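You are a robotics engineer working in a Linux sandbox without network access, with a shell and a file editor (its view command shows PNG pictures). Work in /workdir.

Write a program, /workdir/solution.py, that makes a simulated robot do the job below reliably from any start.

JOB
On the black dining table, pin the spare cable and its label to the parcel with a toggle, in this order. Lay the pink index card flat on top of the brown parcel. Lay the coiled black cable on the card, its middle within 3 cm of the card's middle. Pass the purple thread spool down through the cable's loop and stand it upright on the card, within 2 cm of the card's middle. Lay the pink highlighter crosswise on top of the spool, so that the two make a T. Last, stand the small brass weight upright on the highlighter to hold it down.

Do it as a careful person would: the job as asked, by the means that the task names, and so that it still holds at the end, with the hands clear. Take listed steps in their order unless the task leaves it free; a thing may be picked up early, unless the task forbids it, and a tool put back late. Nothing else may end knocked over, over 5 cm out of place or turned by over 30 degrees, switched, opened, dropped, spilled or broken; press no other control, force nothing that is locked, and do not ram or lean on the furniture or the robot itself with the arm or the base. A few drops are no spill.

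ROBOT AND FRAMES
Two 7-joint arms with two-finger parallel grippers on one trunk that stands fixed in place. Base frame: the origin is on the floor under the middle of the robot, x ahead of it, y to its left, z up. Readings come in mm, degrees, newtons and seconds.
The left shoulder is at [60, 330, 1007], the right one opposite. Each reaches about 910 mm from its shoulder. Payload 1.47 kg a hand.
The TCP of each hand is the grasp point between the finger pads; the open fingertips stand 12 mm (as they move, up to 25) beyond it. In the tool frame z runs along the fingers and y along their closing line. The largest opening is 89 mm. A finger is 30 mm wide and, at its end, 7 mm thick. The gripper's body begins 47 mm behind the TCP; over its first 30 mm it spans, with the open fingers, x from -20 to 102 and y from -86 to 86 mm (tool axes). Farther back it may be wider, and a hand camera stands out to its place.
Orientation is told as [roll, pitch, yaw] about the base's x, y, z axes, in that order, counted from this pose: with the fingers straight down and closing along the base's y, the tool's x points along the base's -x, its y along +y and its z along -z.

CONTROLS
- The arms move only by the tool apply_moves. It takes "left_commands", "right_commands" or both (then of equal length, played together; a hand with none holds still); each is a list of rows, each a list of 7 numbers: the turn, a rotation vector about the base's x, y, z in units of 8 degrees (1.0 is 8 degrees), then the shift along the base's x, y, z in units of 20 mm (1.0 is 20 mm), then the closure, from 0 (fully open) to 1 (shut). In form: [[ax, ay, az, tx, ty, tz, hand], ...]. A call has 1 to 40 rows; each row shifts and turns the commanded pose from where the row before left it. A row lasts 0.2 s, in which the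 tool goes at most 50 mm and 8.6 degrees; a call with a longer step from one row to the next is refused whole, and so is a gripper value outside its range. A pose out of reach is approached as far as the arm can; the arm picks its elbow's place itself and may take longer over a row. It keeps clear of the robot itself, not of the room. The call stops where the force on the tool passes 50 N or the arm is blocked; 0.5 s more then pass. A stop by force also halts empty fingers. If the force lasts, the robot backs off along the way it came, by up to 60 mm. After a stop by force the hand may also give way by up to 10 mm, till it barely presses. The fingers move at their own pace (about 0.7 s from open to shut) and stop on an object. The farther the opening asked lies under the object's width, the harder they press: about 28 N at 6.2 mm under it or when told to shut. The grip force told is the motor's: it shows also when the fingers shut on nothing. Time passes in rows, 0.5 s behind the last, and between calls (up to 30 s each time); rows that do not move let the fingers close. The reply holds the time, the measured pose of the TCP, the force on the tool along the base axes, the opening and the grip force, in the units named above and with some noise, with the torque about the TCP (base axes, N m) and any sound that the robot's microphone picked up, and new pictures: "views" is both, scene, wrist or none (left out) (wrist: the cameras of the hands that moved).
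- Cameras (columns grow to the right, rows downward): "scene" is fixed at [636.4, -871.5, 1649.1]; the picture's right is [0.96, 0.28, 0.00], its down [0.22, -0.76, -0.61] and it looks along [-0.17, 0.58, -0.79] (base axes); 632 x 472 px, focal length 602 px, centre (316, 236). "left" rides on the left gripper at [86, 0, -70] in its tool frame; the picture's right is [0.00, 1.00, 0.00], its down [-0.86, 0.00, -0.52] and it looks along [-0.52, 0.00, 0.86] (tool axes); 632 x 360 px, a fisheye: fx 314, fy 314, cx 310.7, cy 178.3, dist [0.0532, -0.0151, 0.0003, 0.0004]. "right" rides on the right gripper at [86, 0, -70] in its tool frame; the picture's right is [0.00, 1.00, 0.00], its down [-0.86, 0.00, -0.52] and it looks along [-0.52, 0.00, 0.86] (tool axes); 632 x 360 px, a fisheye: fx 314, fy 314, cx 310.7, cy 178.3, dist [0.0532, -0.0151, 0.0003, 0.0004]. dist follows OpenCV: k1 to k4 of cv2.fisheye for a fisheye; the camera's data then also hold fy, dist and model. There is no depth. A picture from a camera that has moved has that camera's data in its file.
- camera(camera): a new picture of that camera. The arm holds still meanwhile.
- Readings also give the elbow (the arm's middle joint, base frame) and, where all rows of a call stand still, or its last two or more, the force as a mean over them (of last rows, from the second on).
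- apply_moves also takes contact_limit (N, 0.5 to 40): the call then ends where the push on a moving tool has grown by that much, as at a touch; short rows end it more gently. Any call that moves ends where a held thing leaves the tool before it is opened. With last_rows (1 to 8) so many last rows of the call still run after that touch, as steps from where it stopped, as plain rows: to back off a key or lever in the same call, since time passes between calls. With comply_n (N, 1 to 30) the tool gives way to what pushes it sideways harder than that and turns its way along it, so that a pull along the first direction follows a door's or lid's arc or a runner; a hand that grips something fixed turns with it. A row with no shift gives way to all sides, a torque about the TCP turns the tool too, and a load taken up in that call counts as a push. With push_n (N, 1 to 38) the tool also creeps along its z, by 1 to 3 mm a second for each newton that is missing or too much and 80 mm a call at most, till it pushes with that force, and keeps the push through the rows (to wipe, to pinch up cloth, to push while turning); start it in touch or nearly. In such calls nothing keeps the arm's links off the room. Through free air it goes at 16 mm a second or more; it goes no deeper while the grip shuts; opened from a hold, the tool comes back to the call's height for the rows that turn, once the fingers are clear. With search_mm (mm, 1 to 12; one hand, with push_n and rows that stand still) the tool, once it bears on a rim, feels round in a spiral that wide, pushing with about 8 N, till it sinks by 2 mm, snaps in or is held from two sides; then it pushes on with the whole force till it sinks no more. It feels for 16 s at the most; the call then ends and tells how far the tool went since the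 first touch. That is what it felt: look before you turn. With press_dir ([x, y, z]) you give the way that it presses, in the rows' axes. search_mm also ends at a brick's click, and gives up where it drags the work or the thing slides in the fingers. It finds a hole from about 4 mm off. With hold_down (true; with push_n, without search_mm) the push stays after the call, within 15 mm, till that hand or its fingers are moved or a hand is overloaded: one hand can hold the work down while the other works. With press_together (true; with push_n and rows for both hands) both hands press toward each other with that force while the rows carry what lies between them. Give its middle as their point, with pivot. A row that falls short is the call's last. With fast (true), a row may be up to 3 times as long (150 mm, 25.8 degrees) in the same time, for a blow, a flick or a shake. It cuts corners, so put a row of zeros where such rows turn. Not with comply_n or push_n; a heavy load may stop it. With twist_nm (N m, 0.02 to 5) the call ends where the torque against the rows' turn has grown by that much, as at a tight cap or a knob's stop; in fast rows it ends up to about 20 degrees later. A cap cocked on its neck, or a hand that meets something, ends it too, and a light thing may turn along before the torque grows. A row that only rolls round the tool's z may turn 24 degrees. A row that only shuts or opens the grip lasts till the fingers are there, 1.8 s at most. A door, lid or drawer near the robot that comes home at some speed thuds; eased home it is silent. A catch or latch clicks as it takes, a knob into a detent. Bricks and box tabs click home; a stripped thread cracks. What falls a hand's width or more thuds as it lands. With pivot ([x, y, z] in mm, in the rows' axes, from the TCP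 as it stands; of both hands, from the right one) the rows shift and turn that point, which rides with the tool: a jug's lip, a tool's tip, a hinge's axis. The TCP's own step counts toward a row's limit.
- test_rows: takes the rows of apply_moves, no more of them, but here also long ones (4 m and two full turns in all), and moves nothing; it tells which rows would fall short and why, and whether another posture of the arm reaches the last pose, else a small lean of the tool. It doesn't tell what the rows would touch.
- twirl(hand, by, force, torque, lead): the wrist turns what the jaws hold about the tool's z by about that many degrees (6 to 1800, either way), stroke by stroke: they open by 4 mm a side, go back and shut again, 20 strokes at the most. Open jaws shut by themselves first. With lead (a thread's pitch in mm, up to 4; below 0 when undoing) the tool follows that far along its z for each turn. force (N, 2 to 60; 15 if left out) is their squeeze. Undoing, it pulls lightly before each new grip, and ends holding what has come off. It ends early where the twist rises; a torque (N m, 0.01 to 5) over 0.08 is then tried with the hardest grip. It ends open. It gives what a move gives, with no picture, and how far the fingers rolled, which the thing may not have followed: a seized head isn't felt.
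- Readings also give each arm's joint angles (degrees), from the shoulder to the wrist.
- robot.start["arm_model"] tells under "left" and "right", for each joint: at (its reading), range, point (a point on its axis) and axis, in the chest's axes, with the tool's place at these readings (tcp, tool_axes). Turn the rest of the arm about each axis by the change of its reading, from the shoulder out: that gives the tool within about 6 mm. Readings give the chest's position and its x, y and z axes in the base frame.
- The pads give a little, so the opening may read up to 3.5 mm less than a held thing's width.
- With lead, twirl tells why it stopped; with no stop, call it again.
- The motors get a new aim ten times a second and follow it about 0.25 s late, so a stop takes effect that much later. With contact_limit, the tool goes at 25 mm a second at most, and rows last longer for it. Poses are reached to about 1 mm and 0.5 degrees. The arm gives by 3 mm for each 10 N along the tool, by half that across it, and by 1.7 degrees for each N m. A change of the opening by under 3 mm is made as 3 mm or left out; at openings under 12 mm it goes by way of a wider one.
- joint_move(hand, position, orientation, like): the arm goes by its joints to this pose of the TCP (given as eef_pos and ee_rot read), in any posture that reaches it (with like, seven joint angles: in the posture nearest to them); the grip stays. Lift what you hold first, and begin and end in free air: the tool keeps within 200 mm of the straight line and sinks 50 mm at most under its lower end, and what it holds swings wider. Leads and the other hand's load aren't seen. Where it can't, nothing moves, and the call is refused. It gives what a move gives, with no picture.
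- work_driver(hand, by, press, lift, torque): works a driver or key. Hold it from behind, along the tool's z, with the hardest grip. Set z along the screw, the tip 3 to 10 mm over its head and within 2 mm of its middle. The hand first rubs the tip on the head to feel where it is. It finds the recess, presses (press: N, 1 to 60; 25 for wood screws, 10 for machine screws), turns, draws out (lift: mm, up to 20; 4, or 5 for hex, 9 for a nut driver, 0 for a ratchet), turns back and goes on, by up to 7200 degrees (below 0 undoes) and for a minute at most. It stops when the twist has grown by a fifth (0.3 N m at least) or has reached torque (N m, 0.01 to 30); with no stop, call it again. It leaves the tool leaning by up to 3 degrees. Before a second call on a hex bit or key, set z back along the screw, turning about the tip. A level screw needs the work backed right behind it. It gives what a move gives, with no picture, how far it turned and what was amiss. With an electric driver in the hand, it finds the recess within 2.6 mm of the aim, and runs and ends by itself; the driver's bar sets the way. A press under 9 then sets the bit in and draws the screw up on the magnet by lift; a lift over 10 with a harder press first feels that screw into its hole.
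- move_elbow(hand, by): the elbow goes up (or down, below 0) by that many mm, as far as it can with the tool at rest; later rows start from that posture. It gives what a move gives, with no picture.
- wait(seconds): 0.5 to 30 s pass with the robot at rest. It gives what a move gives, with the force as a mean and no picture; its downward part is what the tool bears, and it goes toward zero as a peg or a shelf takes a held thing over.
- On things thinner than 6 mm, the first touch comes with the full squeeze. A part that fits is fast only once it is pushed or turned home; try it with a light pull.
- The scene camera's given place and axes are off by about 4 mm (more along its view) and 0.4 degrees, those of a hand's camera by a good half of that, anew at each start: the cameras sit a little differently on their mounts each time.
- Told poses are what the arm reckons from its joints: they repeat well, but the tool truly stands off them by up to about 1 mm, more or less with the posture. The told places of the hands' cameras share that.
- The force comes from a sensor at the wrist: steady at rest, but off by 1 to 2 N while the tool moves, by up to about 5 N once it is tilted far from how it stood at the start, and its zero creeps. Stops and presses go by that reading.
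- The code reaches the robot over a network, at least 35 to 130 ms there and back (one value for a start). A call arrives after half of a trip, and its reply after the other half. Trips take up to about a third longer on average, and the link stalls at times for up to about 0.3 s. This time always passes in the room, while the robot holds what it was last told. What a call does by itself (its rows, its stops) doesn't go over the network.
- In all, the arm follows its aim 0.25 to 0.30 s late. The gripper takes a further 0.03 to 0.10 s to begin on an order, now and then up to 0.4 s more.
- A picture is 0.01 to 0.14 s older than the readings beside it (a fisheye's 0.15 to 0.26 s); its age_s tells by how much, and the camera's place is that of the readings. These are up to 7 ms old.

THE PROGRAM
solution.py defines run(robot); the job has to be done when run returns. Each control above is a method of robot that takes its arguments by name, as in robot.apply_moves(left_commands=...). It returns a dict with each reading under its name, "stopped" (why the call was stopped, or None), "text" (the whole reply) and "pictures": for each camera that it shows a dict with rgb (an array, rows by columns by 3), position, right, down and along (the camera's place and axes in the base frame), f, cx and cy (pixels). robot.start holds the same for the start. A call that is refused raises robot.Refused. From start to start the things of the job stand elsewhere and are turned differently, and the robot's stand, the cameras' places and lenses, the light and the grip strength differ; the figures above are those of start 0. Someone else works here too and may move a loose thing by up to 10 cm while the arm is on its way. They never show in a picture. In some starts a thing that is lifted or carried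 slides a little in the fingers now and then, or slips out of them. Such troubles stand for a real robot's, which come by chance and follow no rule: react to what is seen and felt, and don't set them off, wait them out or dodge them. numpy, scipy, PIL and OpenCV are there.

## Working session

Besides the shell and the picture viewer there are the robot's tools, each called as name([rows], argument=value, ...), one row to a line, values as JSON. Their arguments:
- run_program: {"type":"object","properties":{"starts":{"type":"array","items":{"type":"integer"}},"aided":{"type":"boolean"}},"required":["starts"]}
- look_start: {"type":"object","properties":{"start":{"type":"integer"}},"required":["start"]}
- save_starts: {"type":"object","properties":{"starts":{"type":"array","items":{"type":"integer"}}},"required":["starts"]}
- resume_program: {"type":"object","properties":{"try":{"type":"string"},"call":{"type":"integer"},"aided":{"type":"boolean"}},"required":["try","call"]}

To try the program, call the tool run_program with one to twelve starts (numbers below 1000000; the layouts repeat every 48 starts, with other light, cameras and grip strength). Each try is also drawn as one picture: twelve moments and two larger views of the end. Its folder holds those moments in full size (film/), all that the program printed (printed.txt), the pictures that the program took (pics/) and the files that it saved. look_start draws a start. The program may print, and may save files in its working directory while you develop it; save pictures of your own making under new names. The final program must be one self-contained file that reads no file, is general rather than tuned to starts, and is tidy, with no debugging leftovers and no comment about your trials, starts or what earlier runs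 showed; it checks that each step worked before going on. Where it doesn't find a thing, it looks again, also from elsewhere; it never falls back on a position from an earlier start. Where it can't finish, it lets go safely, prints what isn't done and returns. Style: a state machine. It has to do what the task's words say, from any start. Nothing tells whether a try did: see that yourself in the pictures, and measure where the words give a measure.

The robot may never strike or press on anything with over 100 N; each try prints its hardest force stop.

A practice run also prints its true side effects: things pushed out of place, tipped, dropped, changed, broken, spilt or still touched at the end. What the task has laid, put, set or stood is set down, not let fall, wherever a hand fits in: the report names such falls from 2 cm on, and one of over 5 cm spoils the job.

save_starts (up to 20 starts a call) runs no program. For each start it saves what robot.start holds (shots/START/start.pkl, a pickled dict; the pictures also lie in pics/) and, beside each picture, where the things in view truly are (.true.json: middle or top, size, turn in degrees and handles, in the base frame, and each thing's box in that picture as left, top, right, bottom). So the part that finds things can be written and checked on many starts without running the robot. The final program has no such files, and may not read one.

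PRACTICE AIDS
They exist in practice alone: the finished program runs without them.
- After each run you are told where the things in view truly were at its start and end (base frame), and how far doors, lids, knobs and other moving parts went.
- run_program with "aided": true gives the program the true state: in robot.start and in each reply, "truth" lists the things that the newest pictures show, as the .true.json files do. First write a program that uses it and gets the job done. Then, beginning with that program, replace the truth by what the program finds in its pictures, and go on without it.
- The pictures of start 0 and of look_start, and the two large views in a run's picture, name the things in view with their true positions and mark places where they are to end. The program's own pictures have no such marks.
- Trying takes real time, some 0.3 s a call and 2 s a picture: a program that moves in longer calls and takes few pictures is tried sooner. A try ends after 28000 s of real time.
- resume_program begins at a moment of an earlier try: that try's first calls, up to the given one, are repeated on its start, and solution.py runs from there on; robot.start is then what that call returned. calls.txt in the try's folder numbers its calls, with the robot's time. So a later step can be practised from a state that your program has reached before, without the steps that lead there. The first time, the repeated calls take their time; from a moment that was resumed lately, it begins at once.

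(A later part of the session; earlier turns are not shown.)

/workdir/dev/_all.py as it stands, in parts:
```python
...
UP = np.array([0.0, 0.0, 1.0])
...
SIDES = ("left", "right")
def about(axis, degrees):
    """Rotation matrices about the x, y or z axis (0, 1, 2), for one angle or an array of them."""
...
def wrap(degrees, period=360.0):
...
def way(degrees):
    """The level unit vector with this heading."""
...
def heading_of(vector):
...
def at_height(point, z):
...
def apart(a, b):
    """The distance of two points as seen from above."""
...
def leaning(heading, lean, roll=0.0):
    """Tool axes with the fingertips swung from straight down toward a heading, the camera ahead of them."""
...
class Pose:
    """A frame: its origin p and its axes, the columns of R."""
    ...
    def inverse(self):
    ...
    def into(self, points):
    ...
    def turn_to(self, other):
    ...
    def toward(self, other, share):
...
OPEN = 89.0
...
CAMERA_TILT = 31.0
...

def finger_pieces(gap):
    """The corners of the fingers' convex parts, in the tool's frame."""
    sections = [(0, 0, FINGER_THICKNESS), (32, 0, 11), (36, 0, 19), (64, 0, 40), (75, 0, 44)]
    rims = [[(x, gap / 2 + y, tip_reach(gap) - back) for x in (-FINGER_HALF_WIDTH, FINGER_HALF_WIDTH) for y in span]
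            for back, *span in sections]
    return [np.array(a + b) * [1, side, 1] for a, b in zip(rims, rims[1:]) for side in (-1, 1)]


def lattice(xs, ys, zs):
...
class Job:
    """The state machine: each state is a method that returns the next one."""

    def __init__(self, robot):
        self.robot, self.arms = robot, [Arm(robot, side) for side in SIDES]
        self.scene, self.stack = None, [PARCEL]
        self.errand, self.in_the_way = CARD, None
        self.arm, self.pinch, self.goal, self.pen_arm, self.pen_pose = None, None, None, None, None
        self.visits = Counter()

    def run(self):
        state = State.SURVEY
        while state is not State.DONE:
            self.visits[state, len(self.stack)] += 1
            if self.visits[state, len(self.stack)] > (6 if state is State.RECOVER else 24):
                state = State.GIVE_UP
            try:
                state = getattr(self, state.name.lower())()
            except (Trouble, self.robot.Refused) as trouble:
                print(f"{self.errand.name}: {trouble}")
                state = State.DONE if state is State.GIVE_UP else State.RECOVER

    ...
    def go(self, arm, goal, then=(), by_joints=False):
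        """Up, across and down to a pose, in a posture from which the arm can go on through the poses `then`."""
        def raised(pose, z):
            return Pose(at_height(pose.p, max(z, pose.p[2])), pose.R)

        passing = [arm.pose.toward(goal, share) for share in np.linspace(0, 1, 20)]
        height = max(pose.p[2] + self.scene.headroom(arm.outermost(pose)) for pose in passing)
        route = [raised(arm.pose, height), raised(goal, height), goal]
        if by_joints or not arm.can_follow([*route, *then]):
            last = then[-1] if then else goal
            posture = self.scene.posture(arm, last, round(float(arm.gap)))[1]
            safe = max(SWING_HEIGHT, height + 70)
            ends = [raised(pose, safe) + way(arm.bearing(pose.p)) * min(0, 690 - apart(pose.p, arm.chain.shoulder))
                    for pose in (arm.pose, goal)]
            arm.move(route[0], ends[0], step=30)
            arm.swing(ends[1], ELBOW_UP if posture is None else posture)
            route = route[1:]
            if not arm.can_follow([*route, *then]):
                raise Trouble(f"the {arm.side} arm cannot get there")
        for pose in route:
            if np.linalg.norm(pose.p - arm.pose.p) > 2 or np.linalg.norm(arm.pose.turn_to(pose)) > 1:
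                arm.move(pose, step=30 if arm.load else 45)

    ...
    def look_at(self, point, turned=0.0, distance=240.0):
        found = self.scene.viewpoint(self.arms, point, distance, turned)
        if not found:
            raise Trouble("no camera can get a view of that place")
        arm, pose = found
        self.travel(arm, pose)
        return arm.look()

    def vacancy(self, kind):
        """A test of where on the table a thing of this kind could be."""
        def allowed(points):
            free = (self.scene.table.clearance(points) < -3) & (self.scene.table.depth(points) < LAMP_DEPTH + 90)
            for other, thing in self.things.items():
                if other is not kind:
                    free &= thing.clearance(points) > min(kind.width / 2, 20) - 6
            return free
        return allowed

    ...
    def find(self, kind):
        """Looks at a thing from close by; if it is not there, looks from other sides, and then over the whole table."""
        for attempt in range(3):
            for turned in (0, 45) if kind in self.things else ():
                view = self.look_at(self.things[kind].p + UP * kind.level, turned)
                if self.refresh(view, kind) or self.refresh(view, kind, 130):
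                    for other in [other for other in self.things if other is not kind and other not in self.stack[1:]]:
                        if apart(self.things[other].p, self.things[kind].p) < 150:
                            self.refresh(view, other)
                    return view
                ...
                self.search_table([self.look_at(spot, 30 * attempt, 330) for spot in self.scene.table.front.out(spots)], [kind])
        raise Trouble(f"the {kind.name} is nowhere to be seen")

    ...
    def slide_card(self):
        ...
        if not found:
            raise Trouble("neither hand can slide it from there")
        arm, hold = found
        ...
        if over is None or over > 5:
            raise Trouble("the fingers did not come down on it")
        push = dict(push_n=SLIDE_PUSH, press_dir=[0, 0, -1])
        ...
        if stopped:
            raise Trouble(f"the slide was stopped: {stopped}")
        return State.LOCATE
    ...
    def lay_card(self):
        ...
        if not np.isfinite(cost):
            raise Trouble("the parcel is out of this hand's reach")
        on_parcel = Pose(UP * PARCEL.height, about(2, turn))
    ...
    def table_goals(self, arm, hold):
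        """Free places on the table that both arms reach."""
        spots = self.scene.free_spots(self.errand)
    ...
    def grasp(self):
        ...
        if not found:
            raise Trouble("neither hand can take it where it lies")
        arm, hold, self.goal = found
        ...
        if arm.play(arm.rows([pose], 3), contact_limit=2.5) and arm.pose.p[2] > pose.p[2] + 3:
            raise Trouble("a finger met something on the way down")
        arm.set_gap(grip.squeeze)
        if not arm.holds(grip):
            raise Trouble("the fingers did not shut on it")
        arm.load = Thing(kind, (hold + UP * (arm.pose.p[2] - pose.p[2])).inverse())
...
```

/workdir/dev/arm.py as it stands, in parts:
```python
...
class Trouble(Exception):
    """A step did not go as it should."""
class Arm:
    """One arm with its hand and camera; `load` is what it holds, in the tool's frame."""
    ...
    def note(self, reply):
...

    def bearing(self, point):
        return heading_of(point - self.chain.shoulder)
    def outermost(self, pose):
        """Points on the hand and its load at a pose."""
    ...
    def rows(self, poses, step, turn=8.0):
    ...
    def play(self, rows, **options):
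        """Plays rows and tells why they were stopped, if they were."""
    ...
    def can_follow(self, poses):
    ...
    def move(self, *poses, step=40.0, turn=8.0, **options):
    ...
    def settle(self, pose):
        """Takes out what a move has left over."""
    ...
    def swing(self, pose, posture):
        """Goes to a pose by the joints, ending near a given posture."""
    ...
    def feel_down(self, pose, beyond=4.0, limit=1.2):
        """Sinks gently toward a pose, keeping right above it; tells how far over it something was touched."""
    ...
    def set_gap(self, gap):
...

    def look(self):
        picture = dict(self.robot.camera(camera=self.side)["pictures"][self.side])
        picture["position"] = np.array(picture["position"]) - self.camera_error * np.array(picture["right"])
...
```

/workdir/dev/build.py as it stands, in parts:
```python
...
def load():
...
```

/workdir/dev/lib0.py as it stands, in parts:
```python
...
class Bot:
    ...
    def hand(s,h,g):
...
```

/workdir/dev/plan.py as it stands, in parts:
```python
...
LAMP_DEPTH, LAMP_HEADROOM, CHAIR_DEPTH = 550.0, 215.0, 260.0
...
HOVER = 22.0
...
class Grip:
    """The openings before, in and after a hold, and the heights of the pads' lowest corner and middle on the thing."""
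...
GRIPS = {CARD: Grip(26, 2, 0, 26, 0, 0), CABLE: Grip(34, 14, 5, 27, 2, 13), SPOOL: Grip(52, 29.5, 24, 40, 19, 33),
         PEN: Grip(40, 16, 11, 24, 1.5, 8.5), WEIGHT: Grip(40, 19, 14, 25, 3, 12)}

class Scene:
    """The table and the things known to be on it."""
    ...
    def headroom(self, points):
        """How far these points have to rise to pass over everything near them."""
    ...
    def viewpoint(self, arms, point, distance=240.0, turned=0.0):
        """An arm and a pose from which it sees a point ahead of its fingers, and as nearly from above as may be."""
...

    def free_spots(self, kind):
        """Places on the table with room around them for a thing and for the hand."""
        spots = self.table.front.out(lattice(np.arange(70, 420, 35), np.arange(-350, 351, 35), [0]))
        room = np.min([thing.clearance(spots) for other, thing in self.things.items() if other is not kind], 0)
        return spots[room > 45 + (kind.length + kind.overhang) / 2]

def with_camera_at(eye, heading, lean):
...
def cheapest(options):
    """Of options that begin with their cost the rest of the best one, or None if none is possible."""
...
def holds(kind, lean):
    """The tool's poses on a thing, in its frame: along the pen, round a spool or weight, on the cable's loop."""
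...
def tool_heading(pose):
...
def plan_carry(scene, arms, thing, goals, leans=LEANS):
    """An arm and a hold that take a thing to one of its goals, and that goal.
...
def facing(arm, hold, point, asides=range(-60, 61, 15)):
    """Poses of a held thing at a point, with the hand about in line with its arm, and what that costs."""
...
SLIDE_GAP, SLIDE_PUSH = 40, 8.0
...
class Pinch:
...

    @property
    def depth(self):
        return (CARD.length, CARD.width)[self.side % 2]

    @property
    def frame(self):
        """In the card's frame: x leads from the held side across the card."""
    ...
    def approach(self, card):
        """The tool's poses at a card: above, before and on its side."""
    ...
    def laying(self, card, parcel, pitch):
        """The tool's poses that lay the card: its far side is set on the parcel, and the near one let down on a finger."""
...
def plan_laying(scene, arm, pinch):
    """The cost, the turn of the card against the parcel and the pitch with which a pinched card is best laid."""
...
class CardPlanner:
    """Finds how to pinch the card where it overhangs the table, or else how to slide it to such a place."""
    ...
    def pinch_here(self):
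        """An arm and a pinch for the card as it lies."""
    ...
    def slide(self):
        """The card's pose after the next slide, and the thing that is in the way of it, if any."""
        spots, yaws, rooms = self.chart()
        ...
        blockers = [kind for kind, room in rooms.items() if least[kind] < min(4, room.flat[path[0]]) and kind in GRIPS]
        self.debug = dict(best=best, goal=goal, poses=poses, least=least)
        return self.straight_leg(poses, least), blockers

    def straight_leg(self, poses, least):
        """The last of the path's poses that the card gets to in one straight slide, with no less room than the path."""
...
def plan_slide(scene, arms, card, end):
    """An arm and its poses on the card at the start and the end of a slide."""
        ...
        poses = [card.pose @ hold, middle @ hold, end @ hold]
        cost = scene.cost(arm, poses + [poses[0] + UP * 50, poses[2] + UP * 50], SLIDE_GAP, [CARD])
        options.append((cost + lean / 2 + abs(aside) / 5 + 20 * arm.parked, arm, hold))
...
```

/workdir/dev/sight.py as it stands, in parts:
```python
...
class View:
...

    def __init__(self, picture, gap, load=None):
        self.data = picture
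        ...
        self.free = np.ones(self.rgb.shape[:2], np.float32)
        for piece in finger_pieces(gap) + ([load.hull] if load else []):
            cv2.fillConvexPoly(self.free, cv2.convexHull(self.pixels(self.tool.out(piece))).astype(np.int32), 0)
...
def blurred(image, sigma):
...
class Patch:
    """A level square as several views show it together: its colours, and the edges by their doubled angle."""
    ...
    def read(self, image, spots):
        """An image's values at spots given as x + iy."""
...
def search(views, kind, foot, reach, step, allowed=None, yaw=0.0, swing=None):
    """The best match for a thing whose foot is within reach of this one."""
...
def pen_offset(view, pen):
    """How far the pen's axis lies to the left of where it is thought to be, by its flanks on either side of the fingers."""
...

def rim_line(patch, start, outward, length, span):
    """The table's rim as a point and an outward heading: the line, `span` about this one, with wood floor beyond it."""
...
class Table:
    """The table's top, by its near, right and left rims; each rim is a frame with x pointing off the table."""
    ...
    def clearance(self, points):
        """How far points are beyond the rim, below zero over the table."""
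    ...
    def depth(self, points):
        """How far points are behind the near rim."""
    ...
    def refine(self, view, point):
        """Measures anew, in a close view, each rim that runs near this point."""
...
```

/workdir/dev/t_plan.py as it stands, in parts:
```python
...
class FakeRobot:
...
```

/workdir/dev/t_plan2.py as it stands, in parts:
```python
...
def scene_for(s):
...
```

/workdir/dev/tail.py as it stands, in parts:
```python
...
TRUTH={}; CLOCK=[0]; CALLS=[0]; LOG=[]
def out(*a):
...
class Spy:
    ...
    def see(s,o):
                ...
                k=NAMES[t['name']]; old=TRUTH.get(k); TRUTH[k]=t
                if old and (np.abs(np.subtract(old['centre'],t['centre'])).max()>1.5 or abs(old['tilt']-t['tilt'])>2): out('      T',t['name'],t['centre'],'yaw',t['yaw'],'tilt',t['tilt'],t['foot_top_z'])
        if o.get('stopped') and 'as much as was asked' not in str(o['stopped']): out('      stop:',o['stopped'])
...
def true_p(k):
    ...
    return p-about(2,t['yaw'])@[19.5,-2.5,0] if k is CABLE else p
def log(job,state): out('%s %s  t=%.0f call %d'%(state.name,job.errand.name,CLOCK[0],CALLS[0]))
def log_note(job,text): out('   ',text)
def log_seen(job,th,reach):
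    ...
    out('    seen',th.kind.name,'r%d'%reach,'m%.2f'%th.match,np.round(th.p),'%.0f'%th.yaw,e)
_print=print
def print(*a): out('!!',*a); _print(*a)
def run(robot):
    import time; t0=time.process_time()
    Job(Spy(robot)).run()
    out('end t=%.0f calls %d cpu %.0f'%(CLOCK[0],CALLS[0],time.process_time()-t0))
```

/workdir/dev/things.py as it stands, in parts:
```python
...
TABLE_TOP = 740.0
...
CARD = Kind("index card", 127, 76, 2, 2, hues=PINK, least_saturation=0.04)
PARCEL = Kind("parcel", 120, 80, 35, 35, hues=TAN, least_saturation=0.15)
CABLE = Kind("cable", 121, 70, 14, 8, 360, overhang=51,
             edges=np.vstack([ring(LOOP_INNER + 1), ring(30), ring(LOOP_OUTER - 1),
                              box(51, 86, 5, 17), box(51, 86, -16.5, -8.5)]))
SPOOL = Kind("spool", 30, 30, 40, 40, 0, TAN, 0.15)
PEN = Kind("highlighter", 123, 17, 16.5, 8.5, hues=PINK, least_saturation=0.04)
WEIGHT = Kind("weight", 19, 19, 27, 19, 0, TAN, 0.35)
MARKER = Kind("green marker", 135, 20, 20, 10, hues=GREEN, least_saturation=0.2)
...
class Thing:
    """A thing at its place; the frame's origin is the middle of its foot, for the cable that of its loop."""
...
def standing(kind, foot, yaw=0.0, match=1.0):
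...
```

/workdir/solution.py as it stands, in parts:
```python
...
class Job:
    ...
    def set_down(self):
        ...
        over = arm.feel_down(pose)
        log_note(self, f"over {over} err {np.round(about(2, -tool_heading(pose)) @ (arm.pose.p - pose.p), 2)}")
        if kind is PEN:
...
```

View /workdir/view/a.png

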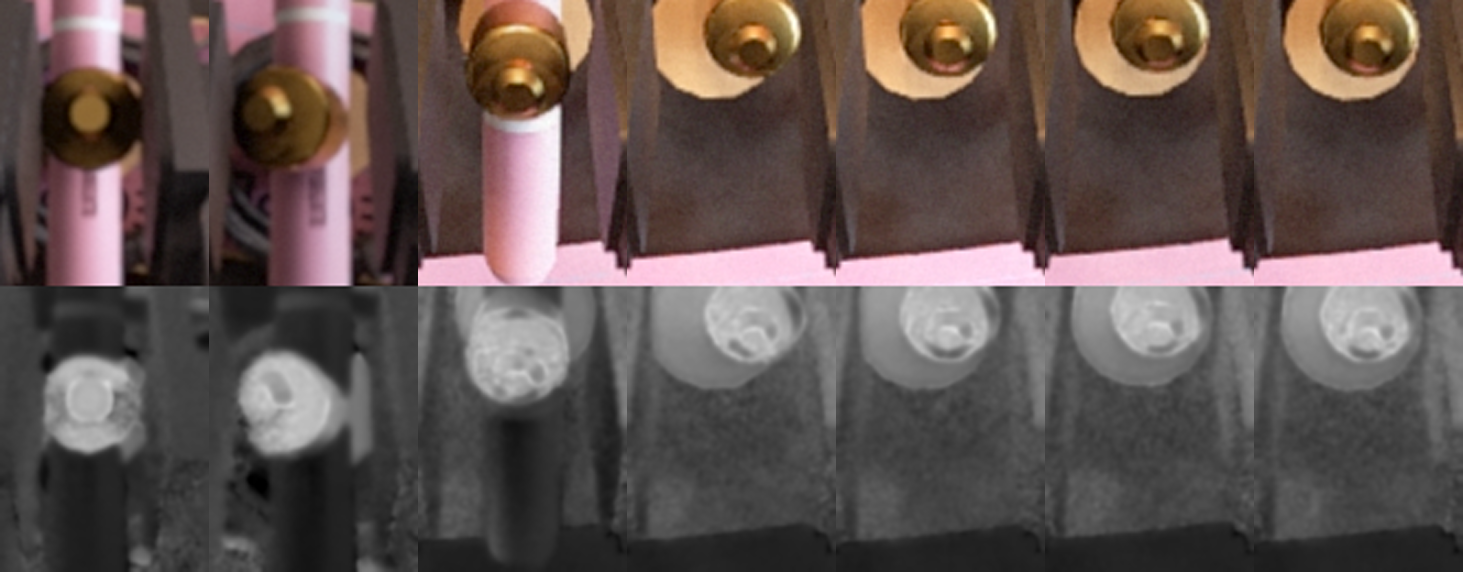

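```bash
cd /workdir; python3 - <<'EOF'
import re
s=open('dev/sight.py').read()
s=re.sub(r'        log_pen\(.*\n','',s)
s=s.replace('def rim_line(','''def brass_disc(view, weight):
    """The weight, seen from above near where it is thought to be: a disc that is much yellower than what is around it."""
    patch = Patch([view], weight.p + UP * WEIGHT.level, 28, 0.25)
    red, green, blue = cv2.split(blurred(patch.rgb, 2))
    yellow = np.clip(((green - blue) / (red + green + blue + 10) - 0.05) / 0.17, 0, 1)
    radius = np.linalg.norm(patch.grid - patch.middle, axis=-1)
    disc, halo = radius < WEIGHT.width / 2, np.abs(radius - WEIGHT.width / 2 - 2) < 2
    score = cv2.filter2D(yellow, -1, disc / disc.sum() - 0.5 * halo / halo.sum()) * (radius < 14)
    peak = np.unravel_index(score.argmax(), score.shape)
    return standing(WEIGHT, patch.grid[peak] - UP * WEIGHT.level, weight.yaw, score[peak])


def rim_line(''',1)
s=s.replace('''    def __init__(self, picture, gap, load=None):''','''    def __init__(self, picture, gap):''').replace("finger_pieces(gap) + ([load.hull] if load else []):","finger_pieces(gap):")
open('dev/sight.py','w').write(s)

s=open('dev/arm.py').read()
s=s.replace('''    def bearing(self, point):''','''    @property
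    def carried(self):
        return Thing(self.load.kind, self.pose @ self.load.pose)

    def bearing(self, point):''')
s=s.replace('''    def look(self):
        picture''','''    def rest(self, seconds=0.5):
        self.note(self.robot.wait(seconds=seconds))

    def look(self):
        """A picture, taken after a pause: pictures lag behind the readings."""
        self.rest()
        picture''')
open('dev/arm.py','w').write(s)

s=open('dev/plan.py').read()
s=s.replace("WEIGHT: Grip(40, 19, 14, 25, 3, 12)","WEIGHT: Grip(40, 19, 14, 23, 3, 12)")
s=s.replace("        self.debug = dict(best=best, goal=goal, poses=poses, least=least)\n        return self.straight_leg(poses, least), blockers","        return self.straight_leg(poses, least), blockers, poses")
s=s.replace('"""The card\'s pose after the next slide, and the thing that is in the way of it, if any."""','"""The card\'s pose after the next slide, the things that are in its way, and its whole path to the rim."""')
s=s.replace("cost = scene.cost(arm, poses + [poses[0] + UP * 50, poses[2] + UP * 50], SLIDE_GAP, [CARD])",
 "beneath = [CARD, PARCEL] if card.raised else [CARD]\n        cost = scene.cost(arm, poses + [poses[0] + UP * 50, poses[2] + UP * 50], SLIDE_GAP, beneath)")
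s=s.replace('''    def free_spots(self, kind):
        """Places on the table with room around them for a thing and for the hand."""
        spots = self.table.front.out(lattice(np.arange(70, 420, 35), np.arange(-350, 351, 35), [0]))
        room = np.min([thing.clearance(spots) for other, thing in self.things.items() if other is not kind], 0)
''','''    def free_spots(self, kind, reserved):
        """Places on the table with room around them for a thing and for the hand."""
        spots = self.table.front.out(lattice(np.arange(70, 420, 35), np.arange(-350, 351, 35), [0]))
        others = [thing for thing in (*self.things.values(), *reserved) if thing.kind is not kind]
        room = np.min([thing.clearance(spots) for thing in others], 0)
''')
open('dev/plan.py','w').write(s)

s=open('dev/things.py').read()
s=s.replace('''    @property
    def hull(self):''','''    @property
    def raised(self):
        return self.p[2] > TABLE_TOP + 10

    @property
    def hull(self):''')
open('dev/things.py','w').write(s)
EOF
cat > dev/job.py <<'EOF'
# ---------------------------------------------------------------- the job

ORDER = (CARD, CABLE, SPOOL, PEN, WEIGHT)
SURVEY_ORDER = (PARCEL, CARD, MARKER, PEN, CABLE, SPOOL, WEIGHT)
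ELBOW_UP = np.array([0.0, 0, 0, 90, 0, 60, 0])
SWING_HEIGHT = TABLE_TOP + 210
CABLE_MIDDLE = (19.5, -2.5, 0)


class State(enum.Enum):
    (SURVEY, LOCATE, SLIDE_CARD, PINCH_CARD, LAY_CARD, GRASP, SET_DOWN, BALANCE, CHECK, RECOVER, GIVE_UP,
     DONE) = range(12)


def sure_match(kind):
    return 0.35 if kind is CABLE else 0.55


class Job:
    """The state machine: each state is a method that returns the next one."""

    def __init__(self, robot):
        self.robot, self.arms, self.scene = robot, [Arm(robot, side) for side in SIDES], None
        self.done = []              # the things that have been seen to be in their places, in order
        self.errand = CARD          # the thing that is being handled
        self.blocker = None         # a thing that has to make way for the card
        self.card_path = []         # where the card is going to be slid
        self.arm, self.pinch, self.goal, self.pinched_at = None, None, None, None
        self.pen_arm, self.pen_pose, self.trim = None, None, 0.0
        self.visits = Counter()

    def run(self):
        state = State.SURVEY
        while state is not State.DONE:
            self.visits[state, len(self.done)] += 1
            if self.visits[state, len(self.done)] > (6 if state in (State.RECOVER, State.BALANCE) else 24):
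                state = State.GIVE_UP
            try:
                log(self, state)
                state = getattr(self, state.name.lower())()
            except (Trouble, self.robot.Refused) as trouble:
                print(f"{self.errand.name}: {trouble}")
                state = State.DONE if state is State.GIVE_UP else State.RECOVER
        left = [kind.name for kind in ORDER if kind not in self.done]
        print("Not in place: " + ", ".join(left) if left else "All five things are in place.")

    @property
    def things(self):
        return self.scene.things

    @property
    def wanted(self):
        return ORDER[len(self.done)]

    @property
    def pile(self):
        """What is thought to be on the parcel, rightly or not, from the bottom up."""
        return [kind for kind in ORDER if kind in self.things and self.things[kind].raised]

    # Getting about

    def park(self, arm):
        if not arm.parked:
            self.go(arm, Pose([330, 1.35 * arm.chain.shoulder[1], 1060], leaning(0, CAMERA_TILT)))
            arm.parked = True

    def travel(self, arm, goal, then=(), by_joints=False):
        for other in self.arms:
            if other is not arm:
                self.park(other)
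        self.go(arm, goal, then, by_joints)

    def go(self, arm, goal, then=(), by_joints=False):
        """Up, across and down to a pose, in a posture from which the arm can go on through the poses `then`."""
        def raised(pose, z):
            return Pose(at_height(pose.p, max(z, pose.p[2])), pose.R)

        passing = [arm.pose.toward(goal, share) for share in np.linspace(0, 1, 20)]
        height = max(pose.p[2] + self.scene.headroom(arm.outermost(pose)) for pose in passing)
        route = [raised(arm.pose, height), raised(goal, height), goal]
        if by_joints or not arm.can_follow([*route, *then]):
            last = then[-1] if then else goal
            posture = self.scene.posture(arm, last, round(float(arm.gap)))[1]
            safe = max(SWING_HEIGHT, height + 70)
            ends = [raised(pose, safe) + way(arm.bearing(pose.p)) * min(0, 690 - apart(pose.p, arm.chain.shoulder))
                    for pose in (arm.pose, goal)]
            arm.move(route[0], ends[0], step=30)
            arm.swing(ends[1], ELBOW_UP if posture is None else posture)
            route = route[1:]
            if not arm.can_follow([*route, *then]):
                raise Trouble(f"the {arm.side} arm cannot get there")
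        for pose in route:
            if np.linalg.norm(pose.p - arm.pose.p) > 2 or np.linalg.norm(arm.pose.turn_to(pose)) > 1:
                arm.move(pose, step=30 if arm.load else 45)

    # Looking

    def look_at(self, point, turned=0.0, distance=240.0):
        found = self.scene.viewpoint([arm for arm in self.arms if not arm.load], point, distance, turned)
        if not found:
            raise Trouble("no camera can get a view of that place")
        arm, pose = found
        self.travel(arm, pose)
        return arm.look()

    def vacancy(self, kind):
        """A test of where on the table a thing of this kind could be."""
        def allowed(points):
            free = (self.scene.table.clearance(points) < -3) & (self.scene.table.depth(points) < LAMP_DEPTH + 90)
            for other, thing in self.things.items():
                if other is not kind and not thing.raised:
                    free &= thing.clearance(points) > min(kind.width / 2, 20) - 6
            return free
        return allowed

    def search_table(self, views, kinds):
        for kind in kinds:
            self.things.pop(kind, None)
        for kind in kinds:
            thing = search(views, kind, self.scene.table.front.out([260, 0, 0]), 560, 2.5, self.vacancy(kind))
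            if thing.match > 0.6 * sure_match(kind):
                self.things[kind] = thing

    def refresh(self, view, kind, reach=14.0, strictness=1.0):
        """Measures a thing anew where it is thought to be; tells whether it is there."""
        known = self.things[kind]
        if kind is WEIGHT and known.raised:
            thing = brass_disc(view, known)
        else:
            thing = search([view], kind, known.p, reach, 1.0, yaw=known.yaw, swing=10)
        log_seen(self, thing, reach)
        if thing.match > strictness * sure_match(kind):
            self.things[kind] = thing
        return self.things[kind] is thing

    def seek(self, view, kind):
        """Searches for a thing around its last place, on the table and on the parcel; tells whether it is there."""
        finds = [search([view], kind, at_height(self.things[kind].p, TABLE_TOP), 130, 1.5, self.vacancy(kind))]
        if kind in ORDER and PARCEL in self.things:
            base = self.things[CARD if CARD in self.done else PARCEL]
            finds.append(search([view], kind, at_height(base.p, base.top), 70, 1.5, lambda spots: base.clearance(spots) < 0))
        thing = max(finds, key=lambda find: find.match)
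        log_seen(self, thing, 130)
        if thing.match > sure_match(kind):
            self.things[kind] = thing
        return self.things[kind] is thing

    def find(self, kind):
        """Looks at a thing from close by; if it is not there, looks from other sides, and then over the whole table."""
        for attempt in range(3):
            for turned in (0, 45) if kind in self.things else ():
                view = self.look_at(self.things[kind].p + UP * kind.level, turned)
                if self.refresh(view, kind) or self.seek(view, kind):
                    for other, thing in list(self.things.items()):
                        if other is not kind and not thing.raised and apart(thing.p, self.things[kind].p) < 150:
                            self.refresh(view, other)
                    return view
            if attempt < 2:
                spots = lattice([90, 260, 430], [-290, -100, 100, 290], [0]) + [40 * attempt, 30 * attempt, 0]
                self.search_table([self.look_at(spot, 30 * attempt, 330) for spot in self.scene.table.front.out(spots)], [kind])
        raise Trouble(f"the {kind.name} is nowhere to be seen")

    def follow_pile(self, view):
        """Shifts the whole pile to where this view shows its card; returns the shift."""
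        card = self.things[CARD]
        seen = search([view], CARD, card.p, 10, 1.0, yaw=card.yaw, swing=3)
        log_note(self, f"follow {seen.match:.2f} {np.round(seen.p - card.p, 1)}")
        shift = (seen.p - card.p) * (seen.match > 0.25)
        for kind in (PARCEL, *self.pile):
            self.things[kind].pose += shift
        return shift

    def study_load(self, arm):
        """Measures how the hand holds its load. The pads centre it, so what it seems to be off sideways is the camera's."""
        view, carried, sideways = arm.look(), arm.carried, arm.pose.R[:, 1]
        if not arm.holds(GRIPS[carried.kind]):
            raise Trouble("it has left the fingers")
        if carried.kind is WEIGHT:
            seen = brass_disc(view, carried)
        else:
            seen = search([view], carried.kind, carried.p, 12, 0.7, yaw=carried.yaw, swing=8)
        log_note(self, f"in hand {seen.match:.2f} {np.round(about(2, -tool_heading(arm.pose)) @ (seen.p - carried.p), 2)} {seen.yaw - carried.yaw:.1f} gap {arm.gap}")
        if seen.match > 0.25:
            aside = (seen.p - carried.p) @ sideways
            if carried.kind is not CABLE:
                seen.pose = carried.pose + (seen.p - carried.p - aside * sideways)
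            if carried.kind in (SPOOL, PEN) and abs(aside) < 6:
                arm.camera_error += aside
                view.pose += -aside * sideways
            arm.load.pose = arm.pose.inverse() @ seen.pose
        return view

    # Where things belong

    def in_place(self, kind):
        thing, card = self.things[kind], self.things[CARD]
        if kind is CARD:
            return apart(thing.p, self.things[PARCEL].p) < 20
        if kind is CABLE:
            return apart(thing.pose.out(CABLE_MIDDLE), card.p) < 26 and apart(thing.p, card.p) < 16
        if kind is SPOOL:
            return apart(thing.p, card.p) < 17 and apart(thing.p, self.things[CABLE].p) < 14
        support = self.things[SPOOL if kind is PEN else PEN]
        return apart(thing.p, support.p) < (10 if kind is PEN else 20) and abs(thing.p[2] - support.top) < 8

    def pile_goals(self, arm, hold):
        """Where the thing that is wanted next may go on the pile."""
        card, kind = self.things[CARD], self.wanted
        if kind is CABLE:
            return [(cost + 15 * abs(goal.R[:, 0] @ card.pose.R[:, 1]), goal + goal.R[:, 0] * -6)
                    for cost, goal in facing(arm, hold, at_height(card.p, card.top))]
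        if kind is SPOOL:
            loop = self.things[CABLE].p
            middle = loop + (card.p - loop) * min(0.5, 3 / (apart(card.p, loop) + 1e-6))
            return facing(arm, hold, at_height(middle, card.top))
        spool = self.things[SPOOL]
        if kind is PEN:
            weight = self.things.get(WEIGHT)
            relay = 60 * bool(weight and apart(weight.p, arm.chain.shoulder) > 800)
            return [(2 * cost + relay, goal) for cost, goal in facing(arm, hold, at_height(spool.p, spool.top))]
        pen = self.things[PEN]
        goal = Pose(pen.pose.out([pen.pose.into(spool.p)[0] / 2, 0, PEN.height]),
                    about(2, tool_heading(self.pen_pose) - tool_heading(hold)))
        return [(np.linalg.norm((goal @ hold).turn_to(self.pen_pose)), goal)] if arm is self.pen_arm else []

    def table_goals(self, arm, hold):
        """Free places on the table that both arms reach."""
        spots = self.scene.free_spots(self.errand, [Thing(CARD, pose) for pose in self.card_path])
        costs = np.max([np.linalg.norm(spots - other.chain.shoulder, axis=1) for other in self.arms], 0) / 2
        return [(costs[i] + cost, goal) for i in np.argsort(costs)[:3]
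                for cost, goal in facing(arm, hold, spots[i], (-30, 0, 30))]

    def let_go(self, arm):
        """Opens the hand where it is, and draws it up clear of the thing."""
        thing, grip = arm.carried, GRIPS[arm.load.kind]
        self.things[thing.kind] = standing(thing.kind, at_height(thing.p, self.goal.p[2]), thing.yaw)
        arm.load = None
        arm.set_gap(grip.release)
        if thing.kind in (PEN, WEIGHT):
            arm.set_gap(grip.opening)
        arm.move(arm.pose + UP * (thing.kind.height - grip.low + 14), step=8)

    # The states

    def survey(self):
        views = []
        for arm in self.arms if self.visits[State.SURVEY, 0] % 2 else self.arms[::-1]:
            arm.set_gap(OPEN)
            arm.swing(with_camera_at(np.array([400, arm.chain.shoulder[1], 1200]), 0, 22), ELBOW_UP)
            views.append(arm.look())
        self.scene = Scene(Table(views))
        for arm in self.arms:
            side = np.sign(arm.chain.shoulder[1])
            for eye, lean in (([150, 250 * side, 400], 31), ([350, 190 * side, 320], 40)):
                arm.move(with_camera_at(self.scene.table.front.out(eye), 0, lean))
                views.append(arm.look())
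            self.park(arm)
        self.scene.table = Table(views)
        self.search_table(views, SURVEY_ORDER)
        log_survey(self)
        self.find(PARCEL)
        return State.LOCATE

    def locate(self):
        misplaced = self.pile[len(self.done):]
        self.errand, self.blocker = misplaced[-1] if misplaced else self.blocker or self.wanted, None
        view = self.find(self.errand)
        if self.errand is not CARD:
            return State.GRASP
        if self.things[CARD].raised:
            return State.SLIDE_CARD
        self.scene.table.refine(view, self.things[CARD].p)
        found = CardPlanner(self.scene, self.arms).pinch_here()
        if not found:
            return State.SLIDE_CARD
        self.arm, self.pinch = found
        return State.PINCH_CARD

    def slide_card(self):
        card = self.things[CARD]
        if card.raised:
            end = Pose(at_height(self.things[PARCEL].p, card.p[2]), card.pose.R)
        else:
            end, blockers, self.card_path = CardPlanner(self.scene, self.arms).slide()
            if blockers:
                self.blocker = blockers[0]
                return State.LOCATE
        found = plan_slide(self.scene, self.arms, card, end)
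        if not found:
            raise Trouble("neither hand can slide it from there")
        arm, hold = found
        start, shift = card.pose @ hold, end.p - card.p
        arm.set_gap(SLIDE_GAP)
        self.travel(arm, start + UP * 30, [start, end @ hold])
        arm.move(start + UP * 7, step=8)
        if not self.refresh(arm.look(), CARD, 10, strictness=0.4):
            return State.LOCATE
        over = arm.feel_down(start, limit=2)
        if over is None or over > 5:
            raise Trouble("the fingers did not come down on it")
        push = dict(push_n=SLIDE_PUSH, press_dir=[0, 0, -1])
        arm.play(arm.rows([arm.pose] * 5, 1), **push)
        finish = end @ hold + shift * min(0.15, 6 / (np.linalg.norm(shift) + 1e-6))  # the card lags a little
        finish.p[2] = arm.pose.p[2]
        log_note(self, f"slide from {np.round(card.p)} {card.yaw:.0f} to {np.round(end.p)} {heading_of(end.R[:, 0]):.0f} over {over:.1f} lean {np.degrees(np.arccos(-start.R[2, 2])):.0f} h {tool_heading(start):.0f} {arm.side}")
        stopped = arm.play(arm.rows([finish], 6, 2), **push)
        arm.move(arm.pose + UP * 40, step=10)
        self.things[CARD] = Thing(CARD, end)
        if stopped:
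            raise Trouble(f"the slide was stopped: {stopped}")
        return State.CHECK if card.raised else State.LOCATE

    def pinch_card(self):
        arm, grip = self.arm, GRIPS[CARD]
        self.pinched_at = above, before, pose = self.pinch.approach(self.things[CARD].pose)
        log_note(self, f"{arm.side} {self.pinch}")
        arm.set_gap(grip.opening)
        self.travel(arm, above, [before, pose], by_joints=True)
        if not self.refresh(arm.look(), CARD, 10, strictness=0.5):
            return State.LOCATE
        arm.move(before, step=20)
        arm.settle(before)
        stopped = arm.play(arm.rows([pose], 4), contact_limit=3)
        if not stopped:
            arm.set_gap(grip.squeeze)
        log_note(self, f"gap {arm.gap} {stopped}")
        if not arm.holds(grip):
            arm.set_gap(grip.opening)
            arm.move(before, above, step=20)
            raise Trouble("the fingers did not get hold of its side")
        arm.load, self.card_path = Thing(CARD, self.pinch.hold.inverse()), []
        del self.things[CARD]
        arm.move(arm.pose + UP * 30, step=8)
        return State.LAY_CARD

    def lay_card(self):
        arm, parcel = self.arm, self.things[PARCEL]
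        cost, turn, pitch = plan_laying(self.scene, arm, self.pinch)
        if not np.isfinite(cost):
            raise Trouble("the parcel is out of this hand's reach")
        on_parcel = Pose(UP * PARCEL.height, about(2, turn))
        path = self.pinch.laying(parcel.pose @ on_parcel, parcel, pitch)
        self.travel(arm, path[0] + UP * HOVER, path)
        view = arm.look()
        if not self.refresh(view, PARCEL, 12, strictness=0.6):
            if not self.seek(view, PARCEL):
                self.find(PARCEL)
            return State.LAY_CARD
        if not arm.holds(GRIPS[CARD]):
            raise Trouble("it has left the fingers")
        parcel = self.things[PARCEL]
        path = self.pinch.laying(parcel.pose @ on_parcel, parcel, pitch)
        arm.settle(path[0] + UP * HOVER)
        over = arm.feel_down(path[0], beyond=3)
        log_note(self, f"over {over} gap {arm.gap} turn {turn} pitch {pitch}")
        arm.set_gap(GRIPS[CARD].release)
        arm.load, self.things[CARD] = None, Thing(CARD, parcel.pose @ on_parcel)
        arm.move(*path[1:], step=5)
        arm.move(path[-1] + UP * 40, step=15)
        return State.CHECK

    def grasp(self):
        kind = self.errand
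        thing, grip = self.things[kind], GRIPS[kind]
        found = plan_carry(self.scene, self.arms, thing, self.pile_goals) if kind is self.wanted else None
        found = found or plan_carry(self.scene, self.arms, thing, self.table_goals)
        if not found:
            raise Trouble("neither hand can take it where it lies")
        arm, hold, self.goal = found
        self.arm, above = arm, UP * (kind.height - grip.low + 14)
        arm.set_gap(grip.opening)
        self.travel(arm, thing.pose @ hold + above, [thing.pose @ hold])
        if not self.refresh(arm.look(), kind, 10, strictness=0.6):
            return State.LOCATE
        pose = Pose(self.things[kind].p, self.things[kind].pose.R if kind.period else thing.pose.R) @ hold
        arm.settle(pose + above)
        if arm.play(arm.rows([pose], 3), contact_limit=2.5) and arm.pose.p[2] > pose.p[2] + 3:
            raise Trouble("a finger met something on the way down")
        arm.set_gap(grip.squeeze)
        log_note(self, f"gap {arm.gap} err {np.round(arm.pose.p - pose.p, 1)} lean {np.degrees(np.arccos(-pose.R[2, 2])):.0f} heading {tool_heading(pose):.0f} {arm.side} to {np.round(self.goal.p)}")
        if not arm.holds(grip):
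            raise Trouble("the fingers did not shut on it")
        arm.load = Thing(kind, (hold + UP * (arm.pose.p[2] - pose.p[2])).inverse())
        del self.things[kind]
        arm.move(arm.pose + UP * 20, step=8)
        return State.SET_DOWN

    def set_down(self):
        arm, kind = self.arm, self.errand
        on_pile = Thing(kind, self.goal).raised
        pose = self.goal @ arm.load.pose.inverse()
        self.travel(arm, pose + UP * HOVER, [pose])
        view = self.study_load(arm)
        if on_pile:
            self.goal += self.follow_pile(view)
        pose = self.goal @ arm.load.pose.inverse()
        arm.settle(pose + UP * HOVER)
        if on_pile and kind is WEIGHT:
            return State.BALANCE
        over = arm.feel_down(pose)
        log_note(self, f"over {over} err {np.round(about(2, -tool_heading(pose)) @ (arm.pose.p - pose.p), 2)}")
        if over is None or on_pile and over > 12:
            raise Trouble("it does not come to rest at the right height")
        if kind is PEN and on_pile:
            arm.camera_error += self.miss(arm.look(), arm.carried)
            self.pen_arm, self.pen_pose, self.trim = arm, arm.pose, 0.0
            log_note(self, f"camera error {arm.camera_error:.2f}")
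        self.let_go(arm)
        return State.CHECK if on_pile else State.LOCATE

    def miss(self, view, pen):
        """How far the pen's axis lies to the side of the middle between the fingers."""
        sideways = self.arm.pose.R[:, 1]
        centred = pen.pose + sideways * ((self.arm.pose.p - pen.p) @ sideways)
        return pen_offset(view, Thing(PEN, centred)) * np.sign(centred.R[:, 1] @ sideways)

    def balance(self):
        """Brings the weight right over the pen's axis and eases the grip; if it then leans, takes hold of it again."""
        arm, grip = self.arm, GRIPS[WEIGHT]
        pose = self.goal @ arm.load.pose.inverse()
        sideways = pose.R[:, 1]
        for tolerance in np.linspace(0.2, 0.5, 12):
            arm.move(pose + UP * 3, step=4)
            over = arm.feel_down(pose)
            if over is None:
                raise Trouble("there is no highlighter under it")
            arm.play(arm.rows([arm.pose], 1))
            view = arm.look()
            miss = self.miss(view, self.things[PEN]) + self.trim
            log_note(self, f"miss {miss:.2f} over {over:.1f} hand vs pen pose {(arm.pose.p - self.pen_pose.p) @ sideways:.2f} aim {(arm.pose.p - pose.p) @ sideways:.2f}")
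            pose += sideways * ((arm.pose.p - pose.p) @ sideways + miss) + UP * over
            if abs(miss) < tolerance:
                break
        held = brass_disc(view, arm.carried)
        arm.set_gap(grip.release)
        arm.rest(1.5)
        loose = brass_disc(arm.look(), arm.carried)
        lean = (loose.p - held.p) @ sideways
        log_note(self, f"lean {lean:.2f} m {held.match:.2f} {loose.match:.2f} gap {arm.gap}")
        self.goal = pose @ arm.load.pose
        if abs(lean) > 0.9:
            arm.set_gap(grip.squeeze)
            self.trim -= 0.35 * np.sign(lean)
            return State.BALANCE
        self.let_go(arm)
        return State.CHECK

    def check(self):
        """Looks at the pile, and counts as done what is seen to be in its place, from the bottom up."""
        for kind in self.pile[::-1]:
            for turned in (0, 40):
                view = self.look_at(self.things[kind].p + UP * kind.level, turned, 210)
                if CARD in self.done:
                    self.follow_pile(view)
                if self.refresh(view, kind, 25, strictness=0.8):
                    break
            else:
                print(f"{kind.name}: it is not where it was put")
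                self.things[kind].pose.p[2] = TABLE_TOP
                continue
            for lower in self.pile[:-1]:
                self.refresh(view, lower, strictness=1.2 if lower is SPOOL else 0.6)
            break
        rightly = itertools.takewhile(lambda pair: pair[0] is pair[1] and self.in_place(pair[0]), zip(ORDER, self.pile))
        self.done = [kind for kind, _ in rightly]
        log_check(self)
        if len(self.done) < len(ORDER):
            return State.LOCATE
        for arm in self.arms:
            self.park(arm)
        return State.DONE

    def recover(self):
        """Frees the hands: what they still hold goes on the table, what they have lost is looked for below them."""
        if not self.scene or PARCEL not in self.things:
            return State.SURVEY
        for arm in self.arms:
            arm.rest(1.0)
            if arm.load and not arm.holds(GRIPS[arm.load.kind]):
                lost, arm.load = arm.carried, None
                self.things[lost.kind] = standing(lost.kind, at_height(lost.p, TABLE_TOP), lost.yaw)
            if not arm.load and not arm.parked and arm.gap < GRIPS[self.errand].opening - 3:
                arm.set_gap(GRIPS[self.errand].opening)
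        if self.arm and self.arm.load:
            if self.errand is CARD:
                return State.LAY_CARD
            self.goal = self.spare_place(self.arm)
            return State.SET_DOWN
        return State.CHECK

    def spare_place(self, arm):
        hold = arm.load.pose.inverse()
        found = cheapest((cost + self.scene.posture(arm, goal @ hold, GRIPS[self.errand].opening)[0], goal)
                         for cost, goal in self.table_goals(arm, hold))
        if not found:
            raise Trouble("there is no free place for it on the table")
        return found[0]

    def give_up(self):
        """Puts down what a hand still holds, and draws the arms back."""
        arm = self.arm
        if arm and arm.load and self.errand is CARD:
            above, before, pose = self.pinched_at
            self.travel(arm, pose + UP * 30, [pose, before, above])
            arm.move(pose, step=5)
            arm.set_gap(GRIPS[CARD].release)
            arm.load = None
            arm.move(before, above, step=10)
        elif arm and arm.load:
            self.goal = self.spare_place(arm)
            self.set_down()
        for arm in self.arms if self.scene else ():
            self.park(arm)
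        return State.DONE


def run(robot):
    Job(robot).run()
EOF
python3 - <<'EOF'
s=open('/workdir/dev/tail.py').read()
s=s.replace("_print=print","""def log_survey(job):
    out('    survey',' '.join('%s %.2f/%s'%(k.name.split()[-1][:5],t.match,'%.0f'%apart(t.p,true_p(k)) if k in TRUTH else '?') for k,t in job.things.items()))
def log_check(job):
    txt=''
    if CARD in TRUTH and PARCEL in TRUTH:
        c=np.array(TRUTH[CARD]['centre'],float); txt='card-parcel %.0f'%apart(c,TRUTH[PARCEL]['centre'])
        for k in job.pile[1:]:
            if k in TRUTH: txt+=' %s %.0f'%(k.name[:5],apart(c,TRUTH[k]['centre']))
    out('    done',len(job.done),txt)
_print=print""")
s=s.replace("if old and (np.abs(np.subtract(old['centre'],t['centre'])).max()>1.5 or abs(old['tilt']-t['tilt'])>2): out(",
 "if old and (np.abs(np.subtract(old['centre'],t['centre'])).max()>(1.5 if not (JOB and any(a.load and a.load.kind is k for a in JOB[0].arms)) else 1e9) or abs(old['tilt']-t['tilt'])>2): out(")
s=s.replace("LOG=[]","LOG=[]; JOB=[]")
s=s.replace("def log(job,state): out(","def log(job,state): JOB[:]=[job]; out(")
s=s.replace("    Job(Spy(robot)).run()\n","""    try: Job(Spy(robot)).run()
    except Exception:
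        import traceback; out(traceback.format_exc()); raise
""")
open('/workdir/dev/tail.py','w').write(s)
EOF
cat > dev/t_plan3.py <<'EOF'
# offline: whole sequence of plans on every layout
from t_plan2 import *
def sim(s):
    sc,arms=scene_for(s); job=Job(FakeRobot(s)); job.scene=sc; arms=job.arms; txt=''
    def carry(kind,direct=True):
        nonlocal txt
        job.errand=kind
        for i in range(2):
            f=plan_carry(sc,arms,sc.things[kind],job.pile_goals) if direct else None
            ok=bool(f); f=f or plan_carry(sc,arms,sc.things[kind],job.table_goals)
            if not f: txt+=' %s:NONE'%kind.name[:5]; return False
            arm,hold,goal=f[:3]; pick=sc.things[kind].pose@hold
            txt+=' %s:%s%.0f%s/%.0f'%(kind.name[:3],arm.side[0],np.degrees(np.arccos(-pick.R[2,2])),'' if ok else 'RELAY',sc.room(pick,GRIPS[kind].opening,[kind]))
            sc.things[kind]=Thing(kind,goal)
            if kind is PEN: job.pen_arm,job.pen_pose=arm,goal@hold
            if ok or not direct: return True
        txt+=' STUCK'; return False
    for i in range(8):
        cp=CardPlanner(sc,arms); ok=cp.pinch_here()
        if ok: break
        try: end,bl,job.card_path=cp.slide()
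        except Trouble as e: return txt+' '+str(e)
        if bl:
            txt+=' BLOCK'
            if not carry(bl[0],False): return txt
            continue
        sl=plan_slide(sc,arms,sc.things[CARD],end)
        txt+=' >%.0f/%.0f%s'%(apart(end.p,sc.things[CARD].p),wrap(heading_of(end.R[:,0])-sc.things[CARD].yaw),sl[0].side[0] if sl else 'NONE')
        sc.things[CARD]=Thing(CARD,end)
    if not ok: return txt+' NO PINCH'
    arm,p=ok; lay=plan_laying(sc,arm,p); txt+=' |%s s%d t%d p%d|'%(arm.side[0],p.side,*lay[1:]); job.card_path=[]
    sc.things[CARD]=Thing(CARD,sc.things[PARCEL].pose@Pose(UP*35,about(2,lay[1]))); job.done=[CARD]
    for k in ORDER[1:]:
        if not carry(k): break
        job.done.append(k)
    return txt
if __name__=='__main__':
    for s in [int(a) for a in sys.argv[1:]] or range(48):
        t0=time.time(); t=sim(s); print(s,'%.0fs'%(time.time()-t0),t,flush=True)
EOF
python3 dev/build.py tail; cd dev; python3 -c "import build; build.load()"; export OMP_NUM_THREADS=1; (python3 t_plan3.py $(seq 0 23) > /tmp/a.txt 2>&1 &) ; sleep 2; python3 t_plan3.py $(seq 24 47) > /tmp/b.txt 2>&1; sleep 20; cat /tmp/a.txt /tmp/b.txt
```

```text
1491 lines
0 3s  >41/-30r |r s3 t180 p45| cab:l31/208 spo:r31/51 hig:r31/150 wei:r31/inf
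1 3s  >196/0r |r s1 t0 p45| cab:l42/34 spo:l31/21 hig:l31/84 wei:l31/84
2 3s  >139/0r |r s0 t270 p45| cab:l31/106 spo:l31/73 hig:l20/73 wei:l31/42
3 5s  >208/0r >83/-15r |r s0 t270 p45| cab:l31/49 spo:r52/71 hig:r52/191 wei:r52/inf
4 4s  >115/0r |r s1 t210 p45| cab:r42/16 spo:r52/25 hig:r52/inf wei:r52/207
5 4s  >107/0r |r s0 t0 p45| cab:l31/12 spo:l31/219 hig:l31/117 wei:r42RELAY/17 wei:l31/191
6 3s  >212/0r |r s2 t0 p45| cab:l31/49 spo:r31/61 hig:r31/39 wei:r31/152
7 3s  >73/0r |r s2 t0 p45| cab:l31/61 spo:r31/66 hig:r31/inf wei:r31/30
8 3s  >15/30r |r s3 t180 p45| cab:r52/57 spo:r31/22 hig:r31/inf wei:r31/167
9 3s  >197/0r |r s0 t180 p45| cab:l31/128 spo:r31/25 hig:l31/186 wei:r42RELAY/11 wei:l31/61
10 3s  >155/15r |l s1 t0 p45| cab:l42/94 spo:r42/46 hig:r31/130 wei:r31/176
11 3s  >210/0r |r s2 t180 p45| cab:l31/76 spo:l31/78 hig:r31/146 wei:l42RELAY/11 wei:r31/70
12 4s  >122/0r |r s2 t180 p45| cab:l31RELAY/157 cab:r42/42 spo:r42/71 hig:r31/inf wei:r31/162
13 3s  >97/-15r |r s0 t270 p45| cab:l31/153 spo:r31/150 hig:r31/98 weigh:NONE
14 3s  >148/0r |r s2 t0 p45| cab:r42/129 spo:r42/50 hig:r52/231 wei:r52/81
15 7s  >212/0r >150/0r |r s3 t0 p45| cab:l31/134 spo:r31/162 hig:r31/inf wei:r31/15
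16 4s  >200/30r |r s2 t0 p45| cab:l31/131 spo:r31/98 hig:r31/169 wei:r31/inf
17 3s  >206/-30r |r s0 t180 p45| cab:l31/174 spo:r31/22 hig:r42/49 wei:r42/127
18 3s  >70/-15r |r s2 t180 p45| cab:l42/93 spo:l42/32 hig:l42/180 wei:r42RELAY/43 wei:l42/178
19 3s  >143/0r |r s2 t180 p45| cab:r31/71 spo:r31/110 hig:r31/204 wei:r31/inf
20 4s  >90/30l |l s1 t180 p45| cab:l31/60 spo:r42/52 hig:l31/72 wei:l31/187
21 3s  >158/0r |r s1 t180 p45| cab:l31/70 spo:l31/44 hig:r31/162 wei:r31/14
22 4s  >148/30r |r s2 t0 p45| cab:l31/132 spo:l31/74 hig:r52/88 wei:r52/123
23 5s  >54/0r >191/0r |r s2 t90 p45| cab:l31/64 spo:r42RELAY/3 spo:l31/38 hig:l31/147 wei:l31/inf
24 7s  >63/30r >219/0r >69/15r |r s0 t270 p45| cab:l31/224 spo:r31/118 hig:r31/143 wei:r31/118
25 3s  >101/0r |r s2 t90 p45| cab:l31/108 spo:r31/77 hig:l31/136 wei:l31/57
26 3s  >74/0r |r s3 t0 p36| cab:l31/249 spo:l31/67 hig:r42/157 wei:r42/inf
27 3s  >148/15r |r s2 t180 p45| cab:l42/61 spo:l42/46 hig:r42/59 wei:r42/221
28 3s  >166/0r |r s1 t90 p45| cab:l52/126 spo:r31/95 hig:r31/186 wei:l42RELAY/7 wei:r31/inf
29 3s  >65/-15r |r s1 t180 p45| cab:l31/114 spo:r31/47 hig:r31/107 wei:r31/78
30 3s  >126/0r |r s0 t180 p45| cab:l42/49 spo:r31/19 hig:r31/102 wei:r31/87
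31 3s  >123/0r |r s1 t0 p36| cab:l31/73 spo:l31/39 hig:l31/182 weigh:NONE
32 3s  >120/15r |r s2 t180 p45| cab:l31/90 spo:r31/39 hig:l31/212 wei:l31/56
33 3s  >19/45r |r s3 t0 p45| cab:l42/129 spo:r31/58 hig:l42/inf weigh:NONE
34 3s  >120/0r |r s2 t0 p45| cab:l42RELAY/87 cab:r42/101 spo:r42/74 hig:r42/301 weigh:NONE
35 6s  >215/0l >31/-15r |r s1 t0 p45| cab:r31/76 spo:r31/67 hig:l52/220 wei:l52/36
36 5s  >214/0r >82/0r |r s0 t180 p45| cab:l31/151 spo:r31/64 hig:r31/149 wei:r31/48
37 3s  >192/0r |r s1 t180 p45| cab:r31/14 spo:r31/87 hig:l42/132 wei:l42/124
38 3s  >50/0r |r s1 t0 p45| cab:l31/57 spo:r31/76 hig:l31/221 wei:l31/221
39 3s  >28/-15r |r s2 t270 p45| cab:l31/96 spo:r31/57 hig:l31/221 wei:r31RELAY/46 wei:l31/125
40 4s  >140/-30r |r s0 t0 p45| cab:r31/83 spo:r31/65 hig:l31/158 wei:r42RELAY/27 wei:l31/77
41 3s  >26/0r |r s1 t0 p45| cab:l31/138 spo:r31/106 hig:l31/124 weigh:NONE
42 3s  >51/0r |r s0 t180 p45| cab:l31/127 spo:r31/33 hig:r20/96 wei:r20/18
43 3s  >64/15r |r s3 t90 p45| cab:l31/99 spo:l31/108 hig:r31/inf wei:r31/108
44 3s  >136/0r |r s0 t0 p45| cab:r31/39 spo:l31/66 hig:r31/inf wei:r31/86
45 3s  >78/0r |r s3 t180 p45| cab:l31/113 spo:r31/39 hig:l31/178 wei:l42/27
46 3s  >115/0r |r s1 t0 p45| cab:l31/124 spo:l31/66 hig:l31/113 wei:l31/14
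47 3s  >51/-30r |l s3 t180 p45| cab:l52/24 spo:r31RELAY/210 spo:l31/147 hig:l31/139 wei:l52/9
```

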